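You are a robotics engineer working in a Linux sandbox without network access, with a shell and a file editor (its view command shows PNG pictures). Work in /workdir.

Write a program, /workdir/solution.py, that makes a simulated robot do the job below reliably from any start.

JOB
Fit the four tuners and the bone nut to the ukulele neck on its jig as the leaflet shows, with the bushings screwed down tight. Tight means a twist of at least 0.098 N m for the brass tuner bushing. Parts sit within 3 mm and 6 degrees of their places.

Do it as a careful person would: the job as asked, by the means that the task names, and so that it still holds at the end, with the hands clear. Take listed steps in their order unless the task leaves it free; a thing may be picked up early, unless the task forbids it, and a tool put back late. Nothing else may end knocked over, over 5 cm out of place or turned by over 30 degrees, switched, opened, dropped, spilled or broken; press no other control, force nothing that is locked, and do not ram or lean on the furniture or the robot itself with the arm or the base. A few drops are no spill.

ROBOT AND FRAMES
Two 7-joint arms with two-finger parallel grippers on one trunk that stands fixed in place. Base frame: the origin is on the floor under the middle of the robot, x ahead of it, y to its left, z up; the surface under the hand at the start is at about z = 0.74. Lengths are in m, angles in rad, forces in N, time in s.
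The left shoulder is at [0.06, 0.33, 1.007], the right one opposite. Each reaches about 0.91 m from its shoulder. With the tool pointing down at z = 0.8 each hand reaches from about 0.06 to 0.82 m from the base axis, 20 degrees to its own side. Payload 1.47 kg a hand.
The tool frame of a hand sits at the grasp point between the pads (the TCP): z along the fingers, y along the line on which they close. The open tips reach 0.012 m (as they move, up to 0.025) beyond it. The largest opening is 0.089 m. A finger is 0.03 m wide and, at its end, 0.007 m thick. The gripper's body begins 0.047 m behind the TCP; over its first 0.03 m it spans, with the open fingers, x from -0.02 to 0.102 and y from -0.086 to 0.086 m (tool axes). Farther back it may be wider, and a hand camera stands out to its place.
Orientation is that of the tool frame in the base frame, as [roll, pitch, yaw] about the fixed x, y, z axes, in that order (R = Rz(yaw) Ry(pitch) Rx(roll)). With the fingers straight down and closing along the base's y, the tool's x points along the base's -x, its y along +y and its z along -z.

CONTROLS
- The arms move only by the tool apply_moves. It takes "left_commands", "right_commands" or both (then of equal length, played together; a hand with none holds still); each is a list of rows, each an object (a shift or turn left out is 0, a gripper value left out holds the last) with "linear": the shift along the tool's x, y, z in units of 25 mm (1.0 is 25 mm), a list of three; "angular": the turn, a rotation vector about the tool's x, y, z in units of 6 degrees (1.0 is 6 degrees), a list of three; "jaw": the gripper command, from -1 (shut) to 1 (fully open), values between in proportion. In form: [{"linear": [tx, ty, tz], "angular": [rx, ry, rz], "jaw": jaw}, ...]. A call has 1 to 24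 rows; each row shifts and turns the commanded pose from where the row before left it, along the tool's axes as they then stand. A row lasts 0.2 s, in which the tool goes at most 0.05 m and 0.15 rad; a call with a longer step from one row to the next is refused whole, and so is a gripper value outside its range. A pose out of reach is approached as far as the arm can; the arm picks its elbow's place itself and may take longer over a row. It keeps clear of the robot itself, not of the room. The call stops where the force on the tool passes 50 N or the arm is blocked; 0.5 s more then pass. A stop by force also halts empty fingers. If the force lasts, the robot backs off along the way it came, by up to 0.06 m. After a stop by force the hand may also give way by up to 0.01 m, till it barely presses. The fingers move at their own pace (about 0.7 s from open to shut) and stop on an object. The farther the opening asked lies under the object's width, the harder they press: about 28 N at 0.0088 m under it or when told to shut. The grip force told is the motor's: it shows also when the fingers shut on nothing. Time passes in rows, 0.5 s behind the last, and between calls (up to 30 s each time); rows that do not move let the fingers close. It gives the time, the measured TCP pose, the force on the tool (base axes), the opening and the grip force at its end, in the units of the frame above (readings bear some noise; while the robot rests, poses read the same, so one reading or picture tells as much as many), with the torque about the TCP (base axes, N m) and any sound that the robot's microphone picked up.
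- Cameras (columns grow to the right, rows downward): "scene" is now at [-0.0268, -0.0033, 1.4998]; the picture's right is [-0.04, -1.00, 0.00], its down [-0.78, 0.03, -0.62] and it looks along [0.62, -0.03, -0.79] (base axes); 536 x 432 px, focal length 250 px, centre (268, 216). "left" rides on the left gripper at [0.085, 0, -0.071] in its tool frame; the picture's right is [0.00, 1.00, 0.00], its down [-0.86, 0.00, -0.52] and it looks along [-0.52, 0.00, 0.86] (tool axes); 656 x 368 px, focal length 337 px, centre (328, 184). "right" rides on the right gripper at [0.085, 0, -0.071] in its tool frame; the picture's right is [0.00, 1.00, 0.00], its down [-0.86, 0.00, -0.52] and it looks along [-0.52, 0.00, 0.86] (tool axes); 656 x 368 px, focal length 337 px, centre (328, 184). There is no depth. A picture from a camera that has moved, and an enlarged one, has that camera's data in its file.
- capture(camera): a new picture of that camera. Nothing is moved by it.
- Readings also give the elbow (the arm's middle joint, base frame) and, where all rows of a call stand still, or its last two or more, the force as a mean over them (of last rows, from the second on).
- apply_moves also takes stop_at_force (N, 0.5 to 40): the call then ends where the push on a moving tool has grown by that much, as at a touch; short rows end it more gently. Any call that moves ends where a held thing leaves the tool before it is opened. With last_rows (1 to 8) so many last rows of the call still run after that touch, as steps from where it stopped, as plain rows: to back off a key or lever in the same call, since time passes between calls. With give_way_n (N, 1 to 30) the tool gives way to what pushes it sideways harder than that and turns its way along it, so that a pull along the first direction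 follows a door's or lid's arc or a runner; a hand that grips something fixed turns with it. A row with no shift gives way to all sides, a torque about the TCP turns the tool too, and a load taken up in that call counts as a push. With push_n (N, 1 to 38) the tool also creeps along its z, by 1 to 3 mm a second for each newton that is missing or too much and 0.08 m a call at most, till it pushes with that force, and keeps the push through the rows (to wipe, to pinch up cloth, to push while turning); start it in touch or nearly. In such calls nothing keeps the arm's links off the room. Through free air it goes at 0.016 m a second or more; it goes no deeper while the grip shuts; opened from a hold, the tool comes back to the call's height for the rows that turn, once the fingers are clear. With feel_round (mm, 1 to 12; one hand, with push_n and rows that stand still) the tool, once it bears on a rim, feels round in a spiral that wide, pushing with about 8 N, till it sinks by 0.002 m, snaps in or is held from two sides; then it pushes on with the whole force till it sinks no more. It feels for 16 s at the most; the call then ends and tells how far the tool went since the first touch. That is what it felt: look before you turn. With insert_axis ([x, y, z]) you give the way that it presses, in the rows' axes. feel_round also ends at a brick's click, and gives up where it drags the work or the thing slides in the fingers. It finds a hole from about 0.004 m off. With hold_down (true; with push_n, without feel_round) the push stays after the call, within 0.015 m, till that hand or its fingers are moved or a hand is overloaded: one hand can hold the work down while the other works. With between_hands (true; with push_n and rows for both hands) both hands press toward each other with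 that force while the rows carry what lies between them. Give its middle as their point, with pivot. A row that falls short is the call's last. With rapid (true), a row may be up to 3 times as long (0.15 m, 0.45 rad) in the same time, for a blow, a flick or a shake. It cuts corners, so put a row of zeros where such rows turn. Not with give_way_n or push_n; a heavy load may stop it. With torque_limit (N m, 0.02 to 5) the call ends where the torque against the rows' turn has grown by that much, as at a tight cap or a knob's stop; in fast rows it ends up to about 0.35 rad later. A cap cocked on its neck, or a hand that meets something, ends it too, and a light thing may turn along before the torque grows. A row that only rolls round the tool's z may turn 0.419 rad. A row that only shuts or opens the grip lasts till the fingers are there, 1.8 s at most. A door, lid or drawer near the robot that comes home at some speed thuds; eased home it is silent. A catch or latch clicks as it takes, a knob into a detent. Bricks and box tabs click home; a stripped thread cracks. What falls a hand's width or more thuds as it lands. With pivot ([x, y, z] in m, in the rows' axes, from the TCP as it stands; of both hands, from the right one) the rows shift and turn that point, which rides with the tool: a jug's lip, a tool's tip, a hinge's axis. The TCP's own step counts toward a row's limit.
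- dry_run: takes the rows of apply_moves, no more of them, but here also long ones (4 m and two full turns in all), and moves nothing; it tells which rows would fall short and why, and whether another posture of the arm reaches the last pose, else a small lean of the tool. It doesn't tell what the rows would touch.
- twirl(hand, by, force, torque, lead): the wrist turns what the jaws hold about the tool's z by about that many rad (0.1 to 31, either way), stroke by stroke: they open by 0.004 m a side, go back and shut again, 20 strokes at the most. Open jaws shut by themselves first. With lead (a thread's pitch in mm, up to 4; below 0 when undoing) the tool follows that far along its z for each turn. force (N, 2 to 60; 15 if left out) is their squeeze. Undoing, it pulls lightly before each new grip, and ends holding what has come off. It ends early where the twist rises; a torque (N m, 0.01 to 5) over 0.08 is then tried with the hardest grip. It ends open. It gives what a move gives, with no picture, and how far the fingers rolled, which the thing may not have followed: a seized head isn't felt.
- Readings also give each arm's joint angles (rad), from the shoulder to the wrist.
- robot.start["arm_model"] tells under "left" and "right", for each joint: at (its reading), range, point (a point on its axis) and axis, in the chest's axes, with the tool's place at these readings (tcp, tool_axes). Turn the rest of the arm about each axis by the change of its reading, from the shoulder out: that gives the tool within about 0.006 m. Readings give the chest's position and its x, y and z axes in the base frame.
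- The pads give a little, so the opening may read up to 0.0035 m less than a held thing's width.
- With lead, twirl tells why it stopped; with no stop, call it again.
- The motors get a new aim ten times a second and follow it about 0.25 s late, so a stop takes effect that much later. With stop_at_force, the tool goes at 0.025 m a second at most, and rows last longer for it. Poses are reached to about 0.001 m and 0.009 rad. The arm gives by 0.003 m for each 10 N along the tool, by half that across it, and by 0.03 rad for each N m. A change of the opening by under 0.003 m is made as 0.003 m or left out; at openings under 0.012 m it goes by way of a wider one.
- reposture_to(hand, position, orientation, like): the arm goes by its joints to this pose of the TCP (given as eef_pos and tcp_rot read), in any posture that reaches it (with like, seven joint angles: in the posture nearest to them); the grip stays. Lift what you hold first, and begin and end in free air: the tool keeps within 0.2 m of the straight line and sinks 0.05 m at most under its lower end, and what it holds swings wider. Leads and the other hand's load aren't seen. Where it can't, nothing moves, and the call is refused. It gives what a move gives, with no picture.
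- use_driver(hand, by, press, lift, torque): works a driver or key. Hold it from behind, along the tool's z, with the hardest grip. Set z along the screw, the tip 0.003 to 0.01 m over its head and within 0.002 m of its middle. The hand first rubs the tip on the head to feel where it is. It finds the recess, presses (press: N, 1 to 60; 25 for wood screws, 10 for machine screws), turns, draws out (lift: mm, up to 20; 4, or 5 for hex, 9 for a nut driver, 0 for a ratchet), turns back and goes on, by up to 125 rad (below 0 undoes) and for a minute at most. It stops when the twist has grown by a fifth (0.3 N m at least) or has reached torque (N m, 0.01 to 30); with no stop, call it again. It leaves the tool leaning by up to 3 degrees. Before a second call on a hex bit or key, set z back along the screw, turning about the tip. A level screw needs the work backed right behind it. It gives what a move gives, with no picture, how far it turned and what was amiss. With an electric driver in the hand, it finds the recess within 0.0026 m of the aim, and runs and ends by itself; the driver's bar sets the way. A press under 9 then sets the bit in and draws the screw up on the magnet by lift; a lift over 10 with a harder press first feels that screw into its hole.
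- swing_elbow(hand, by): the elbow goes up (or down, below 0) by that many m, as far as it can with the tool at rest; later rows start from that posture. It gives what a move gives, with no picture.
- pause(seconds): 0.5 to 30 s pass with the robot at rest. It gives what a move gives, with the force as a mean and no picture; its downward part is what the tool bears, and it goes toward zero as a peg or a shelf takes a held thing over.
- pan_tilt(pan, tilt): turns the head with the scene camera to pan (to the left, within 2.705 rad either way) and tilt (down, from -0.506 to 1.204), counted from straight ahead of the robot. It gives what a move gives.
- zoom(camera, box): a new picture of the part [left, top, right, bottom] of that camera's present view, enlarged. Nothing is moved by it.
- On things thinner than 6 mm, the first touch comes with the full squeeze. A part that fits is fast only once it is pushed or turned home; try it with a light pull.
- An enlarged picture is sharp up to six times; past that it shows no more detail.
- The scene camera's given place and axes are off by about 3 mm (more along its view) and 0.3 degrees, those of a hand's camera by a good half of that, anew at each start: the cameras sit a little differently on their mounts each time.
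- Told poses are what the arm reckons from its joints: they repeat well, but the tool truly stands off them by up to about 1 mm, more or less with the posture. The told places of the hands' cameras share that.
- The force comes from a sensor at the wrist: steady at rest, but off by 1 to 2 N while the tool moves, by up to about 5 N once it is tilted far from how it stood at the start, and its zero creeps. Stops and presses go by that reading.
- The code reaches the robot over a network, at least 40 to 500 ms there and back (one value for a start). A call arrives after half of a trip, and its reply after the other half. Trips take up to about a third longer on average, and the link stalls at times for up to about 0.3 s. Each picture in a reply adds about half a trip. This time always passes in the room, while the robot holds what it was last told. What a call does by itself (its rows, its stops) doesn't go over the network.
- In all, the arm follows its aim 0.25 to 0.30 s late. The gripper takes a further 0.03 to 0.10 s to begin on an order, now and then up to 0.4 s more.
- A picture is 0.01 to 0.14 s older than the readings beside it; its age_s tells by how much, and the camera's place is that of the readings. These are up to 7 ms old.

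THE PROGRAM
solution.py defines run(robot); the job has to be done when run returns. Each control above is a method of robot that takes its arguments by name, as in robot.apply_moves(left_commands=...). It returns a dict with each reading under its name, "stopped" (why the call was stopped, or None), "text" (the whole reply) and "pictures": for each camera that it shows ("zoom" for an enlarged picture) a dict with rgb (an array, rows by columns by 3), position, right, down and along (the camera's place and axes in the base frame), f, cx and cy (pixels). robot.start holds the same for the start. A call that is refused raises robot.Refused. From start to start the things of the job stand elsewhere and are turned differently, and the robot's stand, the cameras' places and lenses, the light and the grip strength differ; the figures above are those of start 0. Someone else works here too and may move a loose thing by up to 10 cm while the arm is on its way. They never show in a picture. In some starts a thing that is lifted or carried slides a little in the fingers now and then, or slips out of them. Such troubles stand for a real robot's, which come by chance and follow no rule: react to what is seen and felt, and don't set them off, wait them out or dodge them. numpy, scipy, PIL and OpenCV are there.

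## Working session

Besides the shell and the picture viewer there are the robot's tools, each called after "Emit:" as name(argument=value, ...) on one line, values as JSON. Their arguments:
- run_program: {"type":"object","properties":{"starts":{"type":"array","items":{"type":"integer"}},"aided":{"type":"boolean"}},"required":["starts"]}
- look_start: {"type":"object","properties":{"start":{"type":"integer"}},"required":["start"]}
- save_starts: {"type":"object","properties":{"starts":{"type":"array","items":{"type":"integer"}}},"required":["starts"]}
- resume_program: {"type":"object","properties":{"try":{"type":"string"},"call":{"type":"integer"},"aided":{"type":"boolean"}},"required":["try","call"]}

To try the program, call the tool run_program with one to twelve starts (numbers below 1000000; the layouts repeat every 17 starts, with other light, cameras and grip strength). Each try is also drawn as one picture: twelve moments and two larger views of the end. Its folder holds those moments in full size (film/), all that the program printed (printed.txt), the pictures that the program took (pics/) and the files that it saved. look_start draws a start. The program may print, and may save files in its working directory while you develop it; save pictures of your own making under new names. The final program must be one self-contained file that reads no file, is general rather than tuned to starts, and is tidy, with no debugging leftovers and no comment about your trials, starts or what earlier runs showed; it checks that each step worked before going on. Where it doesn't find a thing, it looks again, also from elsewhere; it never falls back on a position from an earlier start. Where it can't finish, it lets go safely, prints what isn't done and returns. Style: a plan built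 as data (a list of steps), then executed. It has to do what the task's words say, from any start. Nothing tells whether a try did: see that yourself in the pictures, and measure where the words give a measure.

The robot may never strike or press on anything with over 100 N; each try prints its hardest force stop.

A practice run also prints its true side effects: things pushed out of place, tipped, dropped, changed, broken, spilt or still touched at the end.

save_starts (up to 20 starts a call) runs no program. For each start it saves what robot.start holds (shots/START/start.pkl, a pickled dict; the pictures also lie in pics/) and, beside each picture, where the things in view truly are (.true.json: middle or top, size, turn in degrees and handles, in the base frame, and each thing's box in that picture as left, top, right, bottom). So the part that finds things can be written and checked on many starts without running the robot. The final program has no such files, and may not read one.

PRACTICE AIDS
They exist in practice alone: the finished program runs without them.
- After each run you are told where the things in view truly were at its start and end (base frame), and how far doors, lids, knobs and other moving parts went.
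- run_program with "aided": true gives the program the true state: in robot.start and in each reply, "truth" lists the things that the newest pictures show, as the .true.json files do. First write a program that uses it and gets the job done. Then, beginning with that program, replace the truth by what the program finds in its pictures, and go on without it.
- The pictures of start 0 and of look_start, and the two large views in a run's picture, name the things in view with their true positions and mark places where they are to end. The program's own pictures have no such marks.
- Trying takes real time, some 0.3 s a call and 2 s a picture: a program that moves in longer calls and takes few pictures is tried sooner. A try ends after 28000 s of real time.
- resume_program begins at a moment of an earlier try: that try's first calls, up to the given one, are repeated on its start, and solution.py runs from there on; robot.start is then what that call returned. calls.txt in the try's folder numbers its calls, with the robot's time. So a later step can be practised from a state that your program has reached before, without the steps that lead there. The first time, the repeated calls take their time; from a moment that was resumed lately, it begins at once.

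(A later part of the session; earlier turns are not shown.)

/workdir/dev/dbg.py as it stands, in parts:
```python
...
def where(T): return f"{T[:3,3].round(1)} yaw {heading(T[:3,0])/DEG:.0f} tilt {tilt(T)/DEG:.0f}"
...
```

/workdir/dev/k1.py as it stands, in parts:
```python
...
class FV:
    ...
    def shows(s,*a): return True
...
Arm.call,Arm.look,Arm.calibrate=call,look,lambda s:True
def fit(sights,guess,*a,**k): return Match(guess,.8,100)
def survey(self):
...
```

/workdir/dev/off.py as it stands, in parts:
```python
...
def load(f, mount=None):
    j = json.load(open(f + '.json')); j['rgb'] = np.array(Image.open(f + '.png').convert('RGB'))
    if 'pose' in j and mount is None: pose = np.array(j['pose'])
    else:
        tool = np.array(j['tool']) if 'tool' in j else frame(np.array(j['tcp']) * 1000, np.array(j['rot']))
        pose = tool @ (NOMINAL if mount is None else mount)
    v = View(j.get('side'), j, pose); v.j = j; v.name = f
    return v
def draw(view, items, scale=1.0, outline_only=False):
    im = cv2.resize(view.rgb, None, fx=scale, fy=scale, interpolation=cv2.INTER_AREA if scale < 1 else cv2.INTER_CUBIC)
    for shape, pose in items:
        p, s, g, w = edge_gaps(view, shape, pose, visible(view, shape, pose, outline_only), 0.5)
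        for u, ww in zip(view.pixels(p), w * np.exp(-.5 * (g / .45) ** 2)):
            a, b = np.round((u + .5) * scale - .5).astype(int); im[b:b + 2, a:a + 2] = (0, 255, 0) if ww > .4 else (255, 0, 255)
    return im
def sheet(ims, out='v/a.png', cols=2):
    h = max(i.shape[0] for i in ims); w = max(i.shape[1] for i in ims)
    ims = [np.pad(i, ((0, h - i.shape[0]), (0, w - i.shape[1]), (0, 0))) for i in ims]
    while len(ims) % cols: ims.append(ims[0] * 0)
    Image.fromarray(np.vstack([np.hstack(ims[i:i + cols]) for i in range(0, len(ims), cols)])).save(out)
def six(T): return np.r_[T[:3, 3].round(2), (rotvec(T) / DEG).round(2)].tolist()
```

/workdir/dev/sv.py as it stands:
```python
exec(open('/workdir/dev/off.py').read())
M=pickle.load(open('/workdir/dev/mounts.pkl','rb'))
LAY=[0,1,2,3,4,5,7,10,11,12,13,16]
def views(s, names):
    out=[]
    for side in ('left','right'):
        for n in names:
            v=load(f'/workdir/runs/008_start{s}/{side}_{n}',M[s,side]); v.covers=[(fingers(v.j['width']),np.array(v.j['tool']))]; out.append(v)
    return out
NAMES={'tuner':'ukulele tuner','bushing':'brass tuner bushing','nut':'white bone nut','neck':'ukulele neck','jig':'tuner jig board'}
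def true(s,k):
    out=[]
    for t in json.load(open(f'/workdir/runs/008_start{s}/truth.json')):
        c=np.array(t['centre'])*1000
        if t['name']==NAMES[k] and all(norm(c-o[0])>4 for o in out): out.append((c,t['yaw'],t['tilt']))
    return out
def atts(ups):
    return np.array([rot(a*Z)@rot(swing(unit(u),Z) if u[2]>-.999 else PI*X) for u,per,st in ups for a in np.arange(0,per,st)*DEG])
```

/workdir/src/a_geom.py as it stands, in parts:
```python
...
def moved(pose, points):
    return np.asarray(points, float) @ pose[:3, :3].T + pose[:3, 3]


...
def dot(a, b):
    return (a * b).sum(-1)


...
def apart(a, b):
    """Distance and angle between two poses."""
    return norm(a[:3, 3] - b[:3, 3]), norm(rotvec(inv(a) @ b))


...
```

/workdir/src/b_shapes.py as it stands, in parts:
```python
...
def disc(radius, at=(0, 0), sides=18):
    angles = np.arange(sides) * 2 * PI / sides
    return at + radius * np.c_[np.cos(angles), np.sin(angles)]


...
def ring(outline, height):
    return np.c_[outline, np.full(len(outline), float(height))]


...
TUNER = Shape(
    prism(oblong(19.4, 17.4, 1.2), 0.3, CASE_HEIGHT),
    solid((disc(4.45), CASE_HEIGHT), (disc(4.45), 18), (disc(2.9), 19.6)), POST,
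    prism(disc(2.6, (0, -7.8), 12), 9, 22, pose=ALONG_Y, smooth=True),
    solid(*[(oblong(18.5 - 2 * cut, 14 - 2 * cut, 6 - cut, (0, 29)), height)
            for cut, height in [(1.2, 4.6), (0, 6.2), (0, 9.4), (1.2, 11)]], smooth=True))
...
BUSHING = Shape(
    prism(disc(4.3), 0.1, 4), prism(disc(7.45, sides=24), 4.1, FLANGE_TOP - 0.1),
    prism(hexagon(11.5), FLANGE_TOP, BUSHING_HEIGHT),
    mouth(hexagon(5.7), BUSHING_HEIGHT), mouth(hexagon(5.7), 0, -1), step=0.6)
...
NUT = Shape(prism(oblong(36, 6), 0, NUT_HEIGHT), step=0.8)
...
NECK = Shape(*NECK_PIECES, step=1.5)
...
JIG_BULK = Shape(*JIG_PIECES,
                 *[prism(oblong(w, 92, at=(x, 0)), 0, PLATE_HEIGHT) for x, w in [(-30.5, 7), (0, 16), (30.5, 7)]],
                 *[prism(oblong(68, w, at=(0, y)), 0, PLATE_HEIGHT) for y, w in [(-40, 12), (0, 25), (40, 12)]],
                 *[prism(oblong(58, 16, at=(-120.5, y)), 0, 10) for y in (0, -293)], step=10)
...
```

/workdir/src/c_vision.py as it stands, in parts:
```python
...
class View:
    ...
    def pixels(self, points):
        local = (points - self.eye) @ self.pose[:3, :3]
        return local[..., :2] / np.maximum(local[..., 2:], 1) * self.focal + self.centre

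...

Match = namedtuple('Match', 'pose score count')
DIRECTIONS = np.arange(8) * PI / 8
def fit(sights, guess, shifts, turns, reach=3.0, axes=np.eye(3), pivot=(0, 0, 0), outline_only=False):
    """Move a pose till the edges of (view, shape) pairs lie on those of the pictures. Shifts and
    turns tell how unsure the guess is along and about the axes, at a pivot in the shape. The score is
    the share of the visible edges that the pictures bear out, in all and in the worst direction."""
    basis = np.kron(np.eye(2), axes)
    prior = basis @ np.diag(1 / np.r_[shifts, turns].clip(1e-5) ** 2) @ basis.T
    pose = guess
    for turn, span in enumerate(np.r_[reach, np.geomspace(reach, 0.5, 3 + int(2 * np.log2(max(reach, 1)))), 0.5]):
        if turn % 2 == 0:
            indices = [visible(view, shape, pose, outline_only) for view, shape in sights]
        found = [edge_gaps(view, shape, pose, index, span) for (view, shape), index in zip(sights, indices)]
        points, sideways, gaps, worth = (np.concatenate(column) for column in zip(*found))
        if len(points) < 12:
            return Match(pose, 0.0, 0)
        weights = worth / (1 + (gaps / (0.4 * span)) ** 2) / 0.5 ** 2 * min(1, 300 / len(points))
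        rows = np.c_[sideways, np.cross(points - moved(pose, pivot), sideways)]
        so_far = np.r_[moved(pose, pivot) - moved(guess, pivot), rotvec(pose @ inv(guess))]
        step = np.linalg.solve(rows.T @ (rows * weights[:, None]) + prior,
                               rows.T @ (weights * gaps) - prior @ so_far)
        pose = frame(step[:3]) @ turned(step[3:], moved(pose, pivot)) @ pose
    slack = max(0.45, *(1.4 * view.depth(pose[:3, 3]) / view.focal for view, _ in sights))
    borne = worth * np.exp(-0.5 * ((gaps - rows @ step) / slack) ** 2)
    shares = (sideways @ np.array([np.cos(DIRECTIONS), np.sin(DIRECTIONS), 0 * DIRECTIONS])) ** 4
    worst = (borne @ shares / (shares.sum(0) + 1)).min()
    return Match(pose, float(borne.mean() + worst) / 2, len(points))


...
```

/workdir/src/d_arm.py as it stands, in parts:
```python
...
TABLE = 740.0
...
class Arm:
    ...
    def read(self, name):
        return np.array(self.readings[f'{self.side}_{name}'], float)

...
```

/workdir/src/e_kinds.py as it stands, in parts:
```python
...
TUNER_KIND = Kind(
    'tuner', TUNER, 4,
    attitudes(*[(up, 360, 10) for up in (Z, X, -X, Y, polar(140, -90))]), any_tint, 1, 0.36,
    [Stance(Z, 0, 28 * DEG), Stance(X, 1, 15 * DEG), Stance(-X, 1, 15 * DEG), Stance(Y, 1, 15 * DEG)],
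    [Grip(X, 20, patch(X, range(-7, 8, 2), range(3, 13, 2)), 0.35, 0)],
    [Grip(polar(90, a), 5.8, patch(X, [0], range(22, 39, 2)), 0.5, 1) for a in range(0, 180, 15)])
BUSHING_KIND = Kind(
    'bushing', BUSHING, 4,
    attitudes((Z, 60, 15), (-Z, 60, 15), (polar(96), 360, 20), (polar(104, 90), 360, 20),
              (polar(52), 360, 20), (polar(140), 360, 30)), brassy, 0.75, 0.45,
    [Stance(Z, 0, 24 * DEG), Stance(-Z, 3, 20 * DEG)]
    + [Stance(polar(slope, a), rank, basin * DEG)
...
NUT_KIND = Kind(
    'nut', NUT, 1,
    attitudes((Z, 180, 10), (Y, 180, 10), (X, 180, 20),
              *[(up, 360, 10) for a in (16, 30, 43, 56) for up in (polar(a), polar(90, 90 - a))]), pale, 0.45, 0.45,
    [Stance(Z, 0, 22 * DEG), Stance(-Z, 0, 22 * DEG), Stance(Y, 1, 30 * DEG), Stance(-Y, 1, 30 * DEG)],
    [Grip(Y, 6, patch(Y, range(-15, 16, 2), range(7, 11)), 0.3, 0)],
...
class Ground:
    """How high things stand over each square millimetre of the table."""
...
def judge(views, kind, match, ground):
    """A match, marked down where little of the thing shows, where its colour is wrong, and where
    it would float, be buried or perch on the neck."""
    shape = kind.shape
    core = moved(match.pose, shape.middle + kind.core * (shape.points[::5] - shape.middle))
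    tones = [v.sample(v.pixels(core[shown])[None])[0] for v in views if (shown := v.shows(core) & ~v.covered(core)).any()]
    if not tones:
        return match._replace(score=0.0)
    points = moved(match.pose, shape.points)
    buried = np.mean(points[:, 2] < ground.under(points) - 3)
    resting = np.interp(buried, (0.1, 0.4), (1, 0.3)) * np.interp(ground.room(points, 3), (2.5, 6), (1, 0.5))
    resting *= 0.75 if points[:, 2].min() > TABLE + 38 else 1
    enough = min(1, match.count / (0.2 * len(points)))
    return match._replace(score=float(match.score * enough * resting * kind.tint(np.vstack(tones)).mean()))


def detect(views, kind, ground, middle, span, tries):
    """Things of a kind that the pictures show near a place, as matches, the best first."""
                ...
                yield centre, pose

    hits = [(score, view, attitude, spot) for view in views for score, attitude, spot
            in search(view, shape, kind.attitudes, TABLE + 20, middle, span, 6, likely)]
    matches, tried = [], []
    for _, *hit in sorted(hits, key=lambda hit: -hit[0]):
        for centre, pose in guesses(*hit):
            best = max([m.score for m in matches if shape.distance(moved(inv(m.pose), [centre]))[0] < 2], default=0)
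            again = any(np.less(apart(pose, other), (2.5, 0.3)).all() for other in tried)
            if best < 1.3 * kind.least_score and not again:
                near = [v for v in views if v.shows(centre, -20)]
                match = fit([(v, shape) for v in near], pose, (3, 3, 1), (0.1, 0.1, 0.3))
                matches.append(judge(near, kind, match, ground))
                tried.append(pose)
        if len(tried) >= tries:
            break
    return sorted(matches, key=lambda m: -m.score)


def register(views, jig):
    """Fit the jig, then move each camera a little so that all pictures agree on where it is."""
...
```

```bash
cd /workdir; cat > dev/n2.py <<'E'
exec(open('/workdir/dev/off.py').read())
V=[load(f'runs/015_start33/p0{i}') for i in (41,42)]
g=Ground(); ms=detect(V,NUT_KIND,g,np.array([512,-280,743]),16,14); m=ms[0]; print(m.score,m.count,six(m.pose))
sheet([draw(v,[(NUT,m.pose)],.8) for v in V])
E
python3 dev/n2.py; grep -h "turns too hard" runs/015_start*/log.txt | sed 's/.*it turns/it turns/' | sort | uniq -c; grep -h twirl runs/015_start20/calls.txt | head -3 | cut -c1-300; grep -h "fingers rolled" runs/015_start20/log.txt | sed "s/.*rolled': //; s/, 'strokes':/\//; s/}.*//" | tr '\n' ' '
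```

```text
0.5361808815423766 402 [508.37, -274.59, 749.2, 81.2, 71.59, 69.67]
      1 it turns too hard, or the strokes slip, at about 0.14 N m
584 1018.9 s twirl
587 1071.1 s twirl
590 1112.5 s twirl
13.003/ 6 13.003/ 6 11.641/ 5 0.646/ 2 0.017/ 2 13.003/ 6 13.003/ 6 12.27/ 7 0.017/ 2 13.003/ 6 13.003/ 6 10.961/ 5 1.152/ 3 0.017/ 2 13.003/ 6 13.003/ 6 12.339/ 7 0.017/ 2 5.952/ 11 
```

View /workdir/v/a.png

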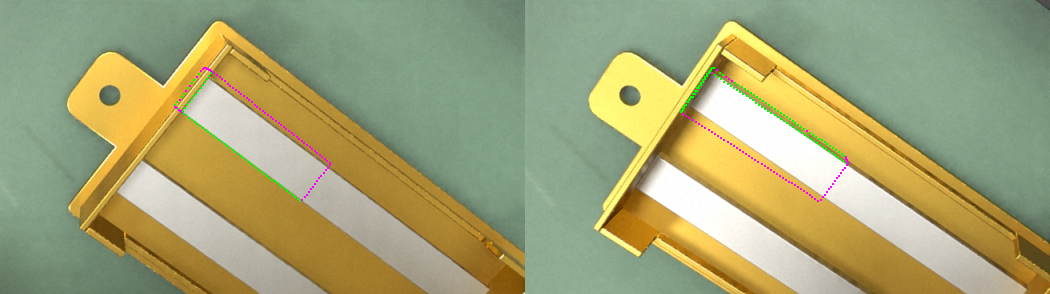

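```bash
cd /workdir; python3 - <<'E'
p='src/c_vision.py'; s=open(p).read()
old=s[s.index("    shares = (sideways @ np.array([np.cos(DIRECTIONS)"):s.index("    return Match(pose, float(borne.mean() + worst)")]
new='''    outward = sideways * np.sign(dot(sideways, points - moved(pose, sights[0][1].middle)))[:, None]
    shares = (outward @ ring(disc(1, sides=16), 0).T).clip(0) ** 4
    worst = ((borne @ shares + 2 * borne.mean()) / (shares.sum(0) + 2)).min()
'''
s=s.replace(old,new).replace("in all and in the worst direction","in all and on the worst side")
open(p,'w').write(s)
E
cat > dev/s9.py <<'E'
exec(open('/workdir/dev/sv.py').read())
for s in map(int,sys.argv[1:]):
    V=views(s,[f's{i}' for i in range(6)]); c=true(s,'jig')[0][0]; J,h,ts=pickle.load(open(f'dev/lay{s}.pkl','rb'))
    R=register(V,J); Nk=ts[0][1]
    for v in V: v.covers+=[(JIG_BULK,J),(NECK,Nk)]
    B=[(JIG_BULK,J),(NECK,Nk)]; H=np.where(h>TABLE+26,h,TABLE).astype(np.float32); out=[f'{s} jig {R.score:.2f}']
    for k,K in (('tuner',TUNER_KIND),('bushing',BUSHING_KIND),('nut',NUT_KIND)):
        ms=detect(V,K,Ground(B,H),c,np.array([300,450]),80); T=true(s,k); mid=lambda m:moved(m.pose,K.shape.middle)
        sc=[max([m.score for m in ms if norm(mid(m)-tc)<3.5],default=0) for tc,_,_ in T]
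        f=[m for m in ms if all(norm(mid(m)-x[0])>K.shape.radius for x in T)]
        out.append(f'| {k} {min(sc):.2f}-{max(sc):.2f} false {f[0].score:.2f}')
        B+=[(K.shape,p) for kk,p in ts if kk==k]
    print(*out)
E
export OMP_NUM_THREADS=1 OPENBLAS_NUM_THREADS=1
python3 dev/n2.py; (timeout 550 python3 -u dev/s9.py 0 1 2 3 4 5 > /tmp/a.txt 2>&1 & timeout 550 python3 -u dev/s9.py 7 10 11 12 13 16 > /tmp/b.txt 2>&1; wait); cat /tmp/a.txt /tmp/b.txt
```

```text
0.3048255416655795 402 [508.37, -274.59, 749.2, 81.2, 71.59, 69.67]
0 jig 0.37 | tuner 0.38-0.51 false 0.26 | bushing 0.41-0.62 false 0.35 | nut 0.49-0.49 false 0.27
1 jig 0.47 | tuner 0.49-0.54 false 0.25 | bushing 0.48-0.69 false 0.30 | nut 0.40-0.40 false 0.30
2 jig 0.29 | tuner 0.33-0.47 false 0.26 | bushing 0.53-0.59 false 0.28 | nut 0.59-0.59 false 0.40
3 jig 0.46 | tuner 0.46-0.57 false 0.22 | bushing 0.58-0.68 false 0.31 | nut 0.50-0.50 false 0.29
4 jig 0.49 | tuner 0.47-0.52 false 0.25 | bushing 0.41-0.65 false 0.32 | nut 0.55-0.55 false 0.28
5 jig 0.45 | tuner 0.45-0.48 false 0.21 | bushing 0.45-0.67 false 0.20 | nut 0.20-0.20 false 0.30
7 jig 0.39 | tuner 0.40-0.56 false 0.23 | bushing 0.60-0.68 false 0.36 | nut 0.60-0.60 false 0.31
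10 jig 0.36 | tuner 0.36-0.52 false 0.26 | bushing 0.52-0.60 false 0.31 | nut 0.00-0.00 false 0.27
11 jig 0.55 | tuner 0.38-0.48 false 0.22 | bushing 0.48-0.68 false 0.53 | nut 0.54-0.54 false 0.36
12 jig 0.50 | tuner 0.34-0.49 false 0.24 | bushing 0.51-0.61 false 0.24 | nut 0.56-0.56 false 0.35
13 jig 0.48 | tuner 0.43-0.47 false 0.24 | bushing 0.44-0.68 false 0.25 | nut 0.56-0.56 false 0.37
16 jig 0.47 | tuner 0.44-0.54 false 0.25 | bushing 0.50-0.67 false 0.32 | nut 0.44-0.44 false 0.27
```

```bash
cd /workdir; python3 - <<'E'
p='src/c_vision.py'; s=open(p).read()
s=s.replace("Match = namedtuple('Match', 'pose score count')","Match = namedtuple('Match', 'pose score worst count')")
s=s.replace("return Match(pose, 0.0, 0)","return Match(pose, 0.0, 0.0, 0)").replace("Match(pose, float(borne.mean() + worst) / 2, len(points))","Match(pose, float(borne.mean()), float(worst), len(points))")
s=s.replace("""The score is
    the share of the visible edges that the pictures bear out, in all and on the worst side.""","""The score is
    the share of the visible edges that the pictures bear out; worst is that share on the worst side.""")
open(p,'w').write(s)
p='src/e_kinds.py'; s=open(p).read()
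s=s.replace("    return match._replace(score=float(match.score * enough * resting * kind.tint(np.vstack(tones)).mean()))",
"    colour = kind.tint(np.vstack(tones)).mean()\n    return match._replace(score=float((match.score + match.worst) / 2 * enough * resting * colour))")
s=s.replace("marked down where little of the thing shows, where its colour is wrong, and where\n    it would float","marked down where a side is missing or little shows, where its colour is wrong, and\n    where it would float")
s=s.replace("any_tint, 1, 0.36,","any_tint, 1, 0.36,").replace("pale, 0.45, 0.45,","pale, 0.45, 0.42,")
s=s.replace("""            again = any(np.less(apart(pose, other), (2.5, 0.3)).all() for other in tried)
            if best < 1.3 * kind.least_score and not again:""","""            near = [other for other in tried if norm(moved(other, shape.middle) - centre) < 6]
            again = len(near) > tries ** 0.5 + 3 or any(np.less(apart(pose, other), (2.5, 0.3)).all() for other in near)
            if best < 1.15 * kind.least_score and not again:""")
s=s.replace("""                near = [v for v in views if v.shows(centre, -20)]
                match = fit([(v, shape) for v in near], pose, (3, 3, 1), (0.1, 0.1, 0.3))
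                matches.append(judge(near, kind, match, ground))""","""                showing = [v for v in views if v.shows(centre, -20)]
                match = fit([(v, shape) for v in showing], pose, (3, 3, 1), (0.1, 0.1, 0.3))
                matches.append(judge(showing, kind, match, ground))""")
open(p,'w').write(s)
E
sed -i 's/Match(guess,.8,100)/Match(guess,.8,.8,100)/' dev/k1.py
cat > dev/n3.py <<'E'
exec(open('/workdir/dev/sv.py').read())
ims=[]
for s in map(int,sys.argv[1:]):
    V=views(s,[f's{i}' for i in range(6)]); c=true(s,'jig')[0][0]; J,h,ts=pickle.load(open(f'dev/lay{s}.pkl','rb'))
    R=register(V,J); Nk=ts[0][1]; P=ts[-1][1]; K=NUT_KIND; tc=true(s,'nut')[0][0]
    for v in V: v.covers+=[(JIG_BULK,J),(NECK,Nk)]
    B=[(JIG_BULK,J),(NECK,Nk)]+[({'tuner':TUNER,'bushing':BUSHING}[k],p) for k,p in ts[1:-1]]; g=Ground(B,np.where(h>TABLE+26,h,TABLE).astype(np.float32))
    near=[v for v in V if v.shows(tc,-20)]; m=fit([(v,NUT) for v in near],P,(3,3,1),(.1,.1,.3)); print(s,R.score,m[1:],judge(near,K,m,g).score)
    for v in near:
        x,y=v.pixels(tc).astype(int); im=draw(v,[(NUT,m.pose)],2); ims.append(im[max(0,2*y-100):2*y+100,max(0,2*x-100):2*x+100])
    _j=judge; L=[]
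    def judge(*a):
        r=_j(*a); L.append(r); return r
    detect(V,K,g,c,np.array([300,450]),200); judge=_j
    print([(i,round(m.score,2)) for i,m in enumerate(L) if norm(moved(m.pose,NUT.middle)-tc)<8])
    print(Counter(tuple(((moved(m.pose,NUT.middle)-c)[:2]/40).round().astype(int).tolist()) for m in L[:80]).most_common(8))
sheet(ims,cols=6)
E
python3 dev/n3.py 5 10
```

```text
5 0.4798477543404748 (0.7735733860775799, 0.6640954426074848, 587) 0.6929003234308719
[(24, 0.68)]
[((-2, -2), 19), ((-2, -3), 9), ((-3, -2), 8), ((-3, -3), 8), ((-2, -1), 7), ((0, 4), 5), ((-3, -1), 4), ((1, 4), 4)]
10 0.46962982126345276 (0.8187107321679329, 0.5236131334179009, 603) 0.6547689426317435
[(68, 0.65)]
[((1, 4), 12), ((3, 6), 10), ((-3, -1), 9), ((2, 3), 8), ((2, 4), 8), ((-3, -2), 6), ((1, 3), 4), ((-2, -2), 3)]
```

View /workdir/v/a.png

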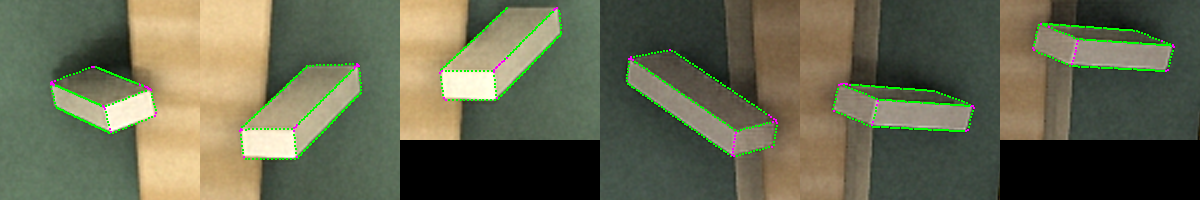

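```bash
cd /workdir; ls; ls src dev runs; wc -l src/*
```

```text
dev
pics
runs
shots
solution.py
src
start0
tab.py
v
dev:
build.py
c1.py
dbg.py
e1.py
e2.py
e3.py
e4.py
e5.py
ebase.py
fing.pkl
g1.py
g2.py
k0.py
k1.py
k2.py
lay0.pkl
lay1.pkl
lay10.pkl
lay11.pkl
lay12.pkl
lay13.pkl
lay16.pkl
lay2.pkl
lay3.pkl
lay4.pkl
lay5.pkl
lay7.pkl
lg.sh
lib0.py
lib1.py
m1.py
m2.py
m3.py
m4.py
m5.py
m6.py
m7.py
meas.py
mont.py
mounts.pkl
n1.py
n2.py
n3.py
off.py
s1.py
s2.py
s3.py
s4.py
s5.py
s6.py
s7.py
s8.py
s9.py
sv.py
t1.py
t2.py
t3.py
x13left.pkl

runs:
002_start1
003_start0
004_start0
005_start2
006_start13
007_start4
008_start0
008_start1
008_start10
008_start11
008_start12
008_start13
008_start16
008_start2
008_start3
008_start4
008_start5
008_start7
009_start1
010_start1
011_start1
012_start18
012_start35
013_start52
014_start19
015_start20
015_start33

src:
a_geom.py
b_shapes.py
c_vision.py
d_arm.py
e_kinds.py
f_grasp.py
g_bench.py
h_job.py
   96 src/a_geom.py
  188 src/b_shapes.py
  187 src/c_vision.py
  191 src/d_arm.py
  286 src/e_kinds.py
  141 src/f_grasp.py
  355 src/g_bench.py
  305 src/h_job.py
 1749 total
```

```bash
cd /workdir; cat src/g_bench.py
```

```text
# ---------------------------------------------------------------- finding and moving things

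BOARD = TABLE + BOARD_HEIGHT
TRAVEL_LEVEL = TABLE + 75
PARTS = [TUNER_KIND, BUSHING_KIND, NUT_KIND]

# A thing in a hand: its pose in the tool frame, the grip, and the tool's pose when it was taken.
Load = namedtuple('Load', 'thing held grip origin')


def level_hold(goal, held):
    """The tool's pose, with the fingers straight down, that brings a held thing to a goal."""
    pose = tool((0, 0, 0), lean_and_yaw(goal @ inv(held))[1])
    return frame((goal - pose @ held)[:3, 3]) @ pose


def backed(pose, distance):
    return pose @ frame(-distance * Z)


class Bench:
    """The two arms, and what is known of the things on the table."""

    def __init__(self, robot):
        readings = dict(robot.start)
        self.arms = [Arm(robot, side, readings) for side in ('left', 'right')]
        self.jig = self.clutter = None
        self.things = []
        self.calibrated = self.surveyed = False

    @property
    def middle(self):
        return moved(self.jig, (-40, -135, 0))

    def of_kind(self, kind):
        return [thing for thing in self.things if thing.kind is kind]

    def bodies(self, *without):
        held = [arm.load.thing for arm in self.arms if arm.load]
        jig = [] if self.jig is None else [(JIG_BULK, self.jig)]
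        return jig + [thing.body for thing in self.things if thing not in (*without, *held)]

    def ground(self, *without):
        """What a hand has to keep clear of."""
        return Ground(self.bodies(*without), self.clutter)

    def footing(self, *without):
        """What a thing may rest on or lie behind; low clutter might be the thing itself."""
        tall = np.where(self.clutter > TABLE + CLUTTER_HEIGHT + 1, self.clutter, np.float32(TABLE))
        return Ground(self.bodies(*without), tall)

    def move_jig(self, pose):
        for thing in self.things:
            if thing.fixed:
                thing.pose = pose @ inv(self.jig) @ thing.pose
        self.jig = pose

    def lose(self, thing, why):
        self.things.remove(thing)
        self.surveyed = False
        raise Trouble(f'the {thing.kind.name} {why}')

    # -- ways through the air

    def travel(self, arm, goal, opening=None):
        """Go up, across and down to a pose, with the other arm out of the way."""
        for other in self.arms:
            if other is not arm:
                self.park(other)
        self.fly(arm, goal, opening)

    def fly(self, arm, goal, opening=None):
        bulk = hand_points(max(arm.opening, opening or 0))
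        if arm.load:
            bulk = np.vstack([bulk, moved(arm.load.held, arm.load.thing.body[0].points)])

        def high(pose):
            return raised(pose, max(0, TRAVEL_LEVEL - moved(pose, bulk)[:, 2].min()))

        ground, start, end, turn = self.ground(), high(arm.aim), high(goal), arm.wrist_turn(goal)
        hub = np.array([450, 100 * arm.sign, max(start[2, 3], end[2, 3], 900)])
        first, second = frame(hub, start[:3, :3]), frame(hub, end[:3, :3])
        routes = [line(start, end, turn=turn), line(start, first) + line(first, second, turn=turn) + line(second, end)]
        routes = [[high(pose) for pose in route] for route in routes]
        route = max(routes, key=lambda route: min(5, *(ground.room(moved(pose, bulk), 6) for pose in route)))
        if opening and start[2, 3] > arm.aim[2, 3] + 5:
            arm.move(start, 25)
        rise = line(arm.aim, start, 25) if start[2, 3] > arm.aim[2, 3] + 1 else []
        descent = line(end, goal, 20) if end[2, 3] > goal[2, 3] else []
        arm.play(rise + route + descent, opening)
        if np.greater(apart(arm.pose, goal), (8, 0.1)).any():
            arm.aim = arm.pose
            raise Trouble(f'the {arm.side} arm fell short of a pose')

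    def park(self, arm):
        if not arm.parked:
            home = tool((330, 430 * arm.sign, 1020), arm.sign * PI / 2)
            self.fly(arm, home, WIDE_OPEN)
            arm.straighten(home)
            arm.parked = True

    # -- looking

    def set_up(self):
        """Bring both arms into a known posture and calibrate their cameras against the table."""
        for arm in self.arms:
            arm.straighten(tool((420, 200 * arm.sign, 1080), 0.1 * arm.sign))
        for arm in self.arms:
            for x, y in [(340, 170), (380, 120), (420, 220)]:
                arm.move(tool((x, y * arm.sign, 960), 0, 0.45))
                if arm.calibrate():
                    break
            arm.play(line(arm.aim, tool((420, 200 * arm.sign, 1080), 0.1 * arm.sign)), WIDE_OPEN)
        self.calibrated = True

    def find_jig(self):
        flat = Ground(heights=np.full(MAP_SIZE, BOARD, np.float32))
        for x, y, z in [(420, 200, 1080), (500, 150, 1060), (460, 300, 1100)]:
            views = []
            for arm in self.arms:
                self.fly(arm, tool((x, y * arm.sign, z), 0.1 * arm.sign), WIDE_OPEN)
                views.append(arm.look(moved(arm.pose, 300 * Z), 1000))
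            plates = detect(views, PLATE_KIND, flat, np.array([600, 50, BOARD]), np.array([300, 450]), 8)
            jigs = [fit_level(views, JIG, upright((*m.pose[:2, 3], BOARD), heading(m.pose[:3, 0]) + half), 5)
                    for m in plates[:3] for half in (0, PI)]
            if jigs and (best := max(jigs, key=lambda m: m.score)).score > 0.52:
                return self.move_jig(best.pose)
        raise Trouble('the jig was not found')

    def scan(self, aside, ahead):
        """Pictures of the table round the jig, from in front and from behind, by both hands."""
        views = []
        for arm in sorted(self.arms, key=lambda arm: arm.parked):
            for x, bearing in [(ahead - 140, 0.1 * arm.sign), (ahead + 110, PI)]:
                pose = lookout((*self.middle[:2] + (x, aside * arm.sign), 1115), 0, bearing, 0.26)
                if arm.reaches(pose):
                    self.travel(arm, pose, WIDE_OPEN)
                    views += [arm.look(moved(pose @ arm.mount, (0, y, 300)), 139) for y in (-98, 0, 98)]
        return views

    def survey(self):
        """Find the jig and all that is loose; for what is missing, look from more places."""
        spurned = []
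        for aside, ahead in [(135, 0), (70, -50), (300, -30), (200, 40)]:
            if self.jig is None:
                self.find_jig()
            views = self.scan(aside, ahead)
            match = register(views, self.jig)
            if match.score < 0.4:
                self.find_jig()
                match = register(views, self.jig)
            self.move_jig(match.pose)
            self.recognise(views, spurned)
            if all(len(self.of_kind(kind)) == kind.total for kind in [NECK_KIND, *PARTS]):
                break
        self.surveyed = True

    def recognise(self, views, spurned):
        """Keep the things that still lie where they did, and search the pictures for the others."""
        own_covers = [view.covers for view in views]

        def uncover(*without):
            for view, own in zip(views, own_covers):
                view.covers = own + self.bodies(*without)

        for thing in [t for t in self.things if not t.fixed]:
            uncover(thing)
            near = [view for view in views if view.shows(thing.middle, 10)]
            match = fit_level(near, thing.kind.shape, thing.pose, 2) if near else None
            if match and (match.score < 0.8 * thing.kind.least_score or apart(match.pose, thing.pose)[0] > 2.5):
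                self.things.remove(thing)
        for kind in [NECK_KIND, *PARTS]:
            uncover()
            if self.clutter is None:
                self.clutter = clutter(views, self.middle)
            if len(self.of_kind(kind)) < kind.total:
                tries = 8 if kind is NECK_KIND else 80
                self.confirm(kind, detect(views, kind, self.footing(), self.middle, np.array([300, 450]), tries), spurned)

    def confirm(self, kind, matches, spurned):
        """Look closely at the likeliest matches till enough things of a kind are known."""
        looks = kind.total + 3
        for match in matches:
            middle = moved(match.pose, kind.shape.middle)
            taken = any(t.kind.shape.distance(moved(inv(t.pose), [middle]))[0] < 3 or norm(t.middle - middle) < 9
                        for t in self.things if t.kind is not NECK_KIND)
            if len(self.of_kind(kind)) == kind.total or not looks or match.score < 0.6 * kind.least_score:
                return
            if not taken and not any(k is kind and norm(spot - middle) < 8 for k, spot in spurned):
                looks -= 1
                thing = Thing(kind, match.pose)
                if self.examine(thing):
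                    self.things.append(thing)
                else:
                    spurned.append((kind, middle))

    def look(self, arm, point, width, *without):
        """A picture round a point in which the known things, but for some, count as in the way."""
        view = arm.look(point, width)
        view.covers += self.bodies(*without)
        return view

    def close_views(self, point, width, *without):
        """Two pictures of a spot from near by, from where nothing hides it."""
        ground, hand, options = self.ground(*without), hand_points(WIDE_OPEN), []
        footing = self.footing(*without)
        rays = np.linspace(0.04, 0.4, 20)[:, None]
        for arm, turn, lean in product(self.arms, np.arange(8) * PI / 4 + 0.25, (0.3, 0.6)):
            bearing = heading(point - arm.shoulder) + arm.sign * turn
            poses = [lookout(point, 140 + width, bearing, lean, aside) for aside in (-40, 40)]
            bulk = np.vstack([moved(pose, hand) for pose in poses])
            if ground.room(bulk, 6) > 8 and bulk[:, 2].min() > TABLE + 62:
                sights = np.vstack([point + rays * ((pose @ CAMERA)[:3, 3] - point) - 5 * Z for pose in poses])
                hidden = np.mean(sights[:, 2] < footing.under(sights, 3))
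                effort = 2 * arm.parked + abs(wrap(bearing - lean_and_yaw(arm.aim)[1])) / 4
                options.append((60 * hidden + 8 * lean + effort, arm, poses))
        for _, arm, poses in sorted(options, key=lambda option: option[0]):
            if arm.reaches(*poses):
                self.travel(arm, poses[0], WIDE_OPEN)
                views = [self.look(arm, point, width, *without)]
                arm.move(poses[1])
                return views + [self.look(arm, point, width, *without)]
        return []

    def examine(self, thing):
        """Look closely at where a thing is thought to be; tells whether it was found there."""
        kind, shape = thing.kind, thing.kind.shape
        views = self.close_views(thing.middle, min(2 * shape.radius + 30, 140), thing)
        if not views:
            return False
        footing = self.footing(thing)
        guess = fit([(v, shape) for v in views], thing.pose, (3, 3, 2), (0.1, 0.1, 0.3), pivot=shape.middle)
        matches = [judge(views, kind, guess, footing)]
        if kind is not NECK_KIND:
            matches += detect(views, kind, footing, thing.middle, 16, 14)
        best = max(matches, key=lambda m: m.score)
        thing.pose = at_rest(views, kind, best.pose, footing)
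        return best.score > kind.least_score

    # -- taking and setting down

    def take(self, arm, thing, grasp):
        """See that a thing is still there, grip it and lift it."""
        kind, held = thing.kind, inv(grasp.pose) @ thing.pose
        self.travel(arm, backed(grasp.pose, 60), min(grasp.opening + 40, WIDE_OPEN))
        view = self.look(arm, moved(thing.pose, kind.shape.middle), 2.6 * kind.shape.radius, thing)
        match = fit([(view, thing.body[0])], thing.pose, (2, 2, 0), (0, 0, 0.08), 2.5, pivot=kind.shape.middle)
        if match.score < 0.8 * kind.least_score or np.greater(apart(match.pose, thing.pose), (3, 0.15)).any():
            if self.examine(thing):
                raise Trouble(f'the {kind.name} lies otherwise than was thought')
            self.lose(thing, 'is no longer where it was')
        thing.pose = match.pose
        goal = thing.pose @ inv(held)
        clear = 4 + np.clip(fingertip(grasp.opening) - moved(held, kind.shape.points)[:, 2].min(), 8, 40)
        arm.play(line(arm.aim, backed(goal, 50)) + [backed(goal, 50)] * 2, grasp.opening)
        arm.settle(backed(goal, clear))
        arm.shift(clear * goal[:3, 2], 4, stop_at_force=6)
        arm.rest()
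        if (goal - arm.pose)[:3, 3] @ goal[:3, 2] > 2:
            arm.move(backed(arm.aim, 40))
            self.lose(thing, 'could not be reached by the fingers')
        arm.set_opening(0)
        if not -3.6 < arm.opening - grasp.grip.width < 2.5:
            arm.set_opening(grasp.opening)
            arm.move(backed(arm.aim, 40))
            self.lose(thing, 'was not gripped as meant')
        arm.load = Load(thing, inv(arm.pose) @ thing.pose, grasp.grip, arm.pose)
        arm.shift(25 * Z, 8)

    def release(self, arm, gap):
        """Open the fingers a little and draw them back."""
        load, arm.load = arm.load, None
        load.thing.pose = arm.pose @ load.held
        arm.set_opening(load.grip.width + 2 * gap)
        arm.move(backed(arm.aim, 45), 12)

    def set_down(self, arm, pose):
        self.travel(arm, raised(pose, 10))
        arm.shift(-16 * Z, 2, stop_at_force=3)
        arm.load.thing.fixed = False
        self.release(arm, 7)

    def free_place(self, arm, thing, held, pitch, height):
        """A pose of the tool for setting a thing down on the bare table in front of the jig, or None."""
        ground, hand = self.ground(thing), body_points(40)
        patch = np.vstack([disc(radius) for radius in (5, 18, 31, 44)])
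        spots = self.middle[:2] + grid((-175, -205, -235), range(-190, 191, 20))
        spots = spots[ground.under(spots[:, None] + patch, 6).max(1) < TABLE + 1]
        handy = moved(self.jig, (-230, -90, 0))[:2]
        for spot in sorted(spots, key=lambda spot: norm(spot - handy)):
            options = []
            for yaw in heading(spot - arm.shoulder[:2]) + np.arange(1, 8) * PI / 4:
                pose = tool((0, 0, TABLE + height), yaw, pitch)
                pose[:2, 3] = spot - moved(pose @ held, thing.kind.shape.middle)[:2]
                if ground.room(moved(pose, hand), 6) > 4 and arm.reaches(pose, raised(pose, 70)):
                    options.append(pose)
            if options:
                return min(options, key=lambda pose: abs(arm.solve(pose)[6]))
        return None

    def carry_aside(self, thing):
        """Take a thing to the table in front of the jig and set it down as near upright as may be."""
        ground, placeless = self.ground(thing), set()
        for grasp in turning_grasps(thing, ground):
            for arm in self.reaching(grasp.pose):
                if (arm, grasp.sequel[0]) in placeless:
                    continue
                place = self.free_place(arm, thing, inv(grasp.pose) @ thing.pose, *grasp.sequel)
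                placeless.add((arm, grasp.sequel[0]))
                if place is not None:
                    self.take(arm, thing, grasp)
                    self.set_down(arm, place)
                    if not self.examine(thing):
                        self.lose(thing, 'did not stay where it was set down')
                    return
        raise Trouble(f'no hand can get at the {thing.kind.name}')

    def reaching(self, *poses):
        """The arms that can go straight in to each of the poses, the handiest first."""
        arms = sorted(self.arms, key=lambda arm: norm(poses[0][:3, 3] - arm.shoulder) + 80 * arm.parked)
        return (arm for arm in arms if arm.reaches(*poses, *(backed(pose, 60) for pose in poses)))

    def fetch(self, thing, goals):
        """Take a thing upright in a hand that can bring it to one of the goals, moving or turning it
        over first if need be. Gives that arm and goal."""
        for _ in range(6):
            if tilt(thing.pose) < 2 * DEG:
                ground = self.ground(thing)
                options = [(grasp, goal) for goal in goals for grasp in fitting_grasps(thing, ground, goal)]
                for grasp, goal in sorted(options, key=lambda option: option[0].cost):
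                    there = goal @ inv(thing.pose) @ grasp.pose
                    if ground.room(moved(there, body_points(grasp.opening)), 3) > -2:
                        for arm in self.reaching(grasp.pose, there):
                            self.take(arm, thing, grasp)
                            return arm, goal
            if thing.kind is NECK_KIND:
                break
            self.carry_aside(thing)
        raise Trouble(f'the {thing.kind.name} could not be taken upright')

    def recover(self):
        """After trouble: set down what is held, and draw the hands back."""
        for arm in self.arms:
            if arm.load:
                thing, held, _, place = arm.load
                if thing.kind is not NECK_KIND:
                    lean = heading((-arm.aim[2, 2], arm.aim[2, 0]))
                    height = -moved(tool((0, 0, 0), 0, lean) @ held, thing.kind.shape.points)[:, 2].min()
                    free = self.free_place(arm, thing, held, lean, height)
                    place = place if free is None else free
                self.set_down(arm, place)
                if not self.examine(thing):
                    self.lose(thing, 'did not stay where it was set down')
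```

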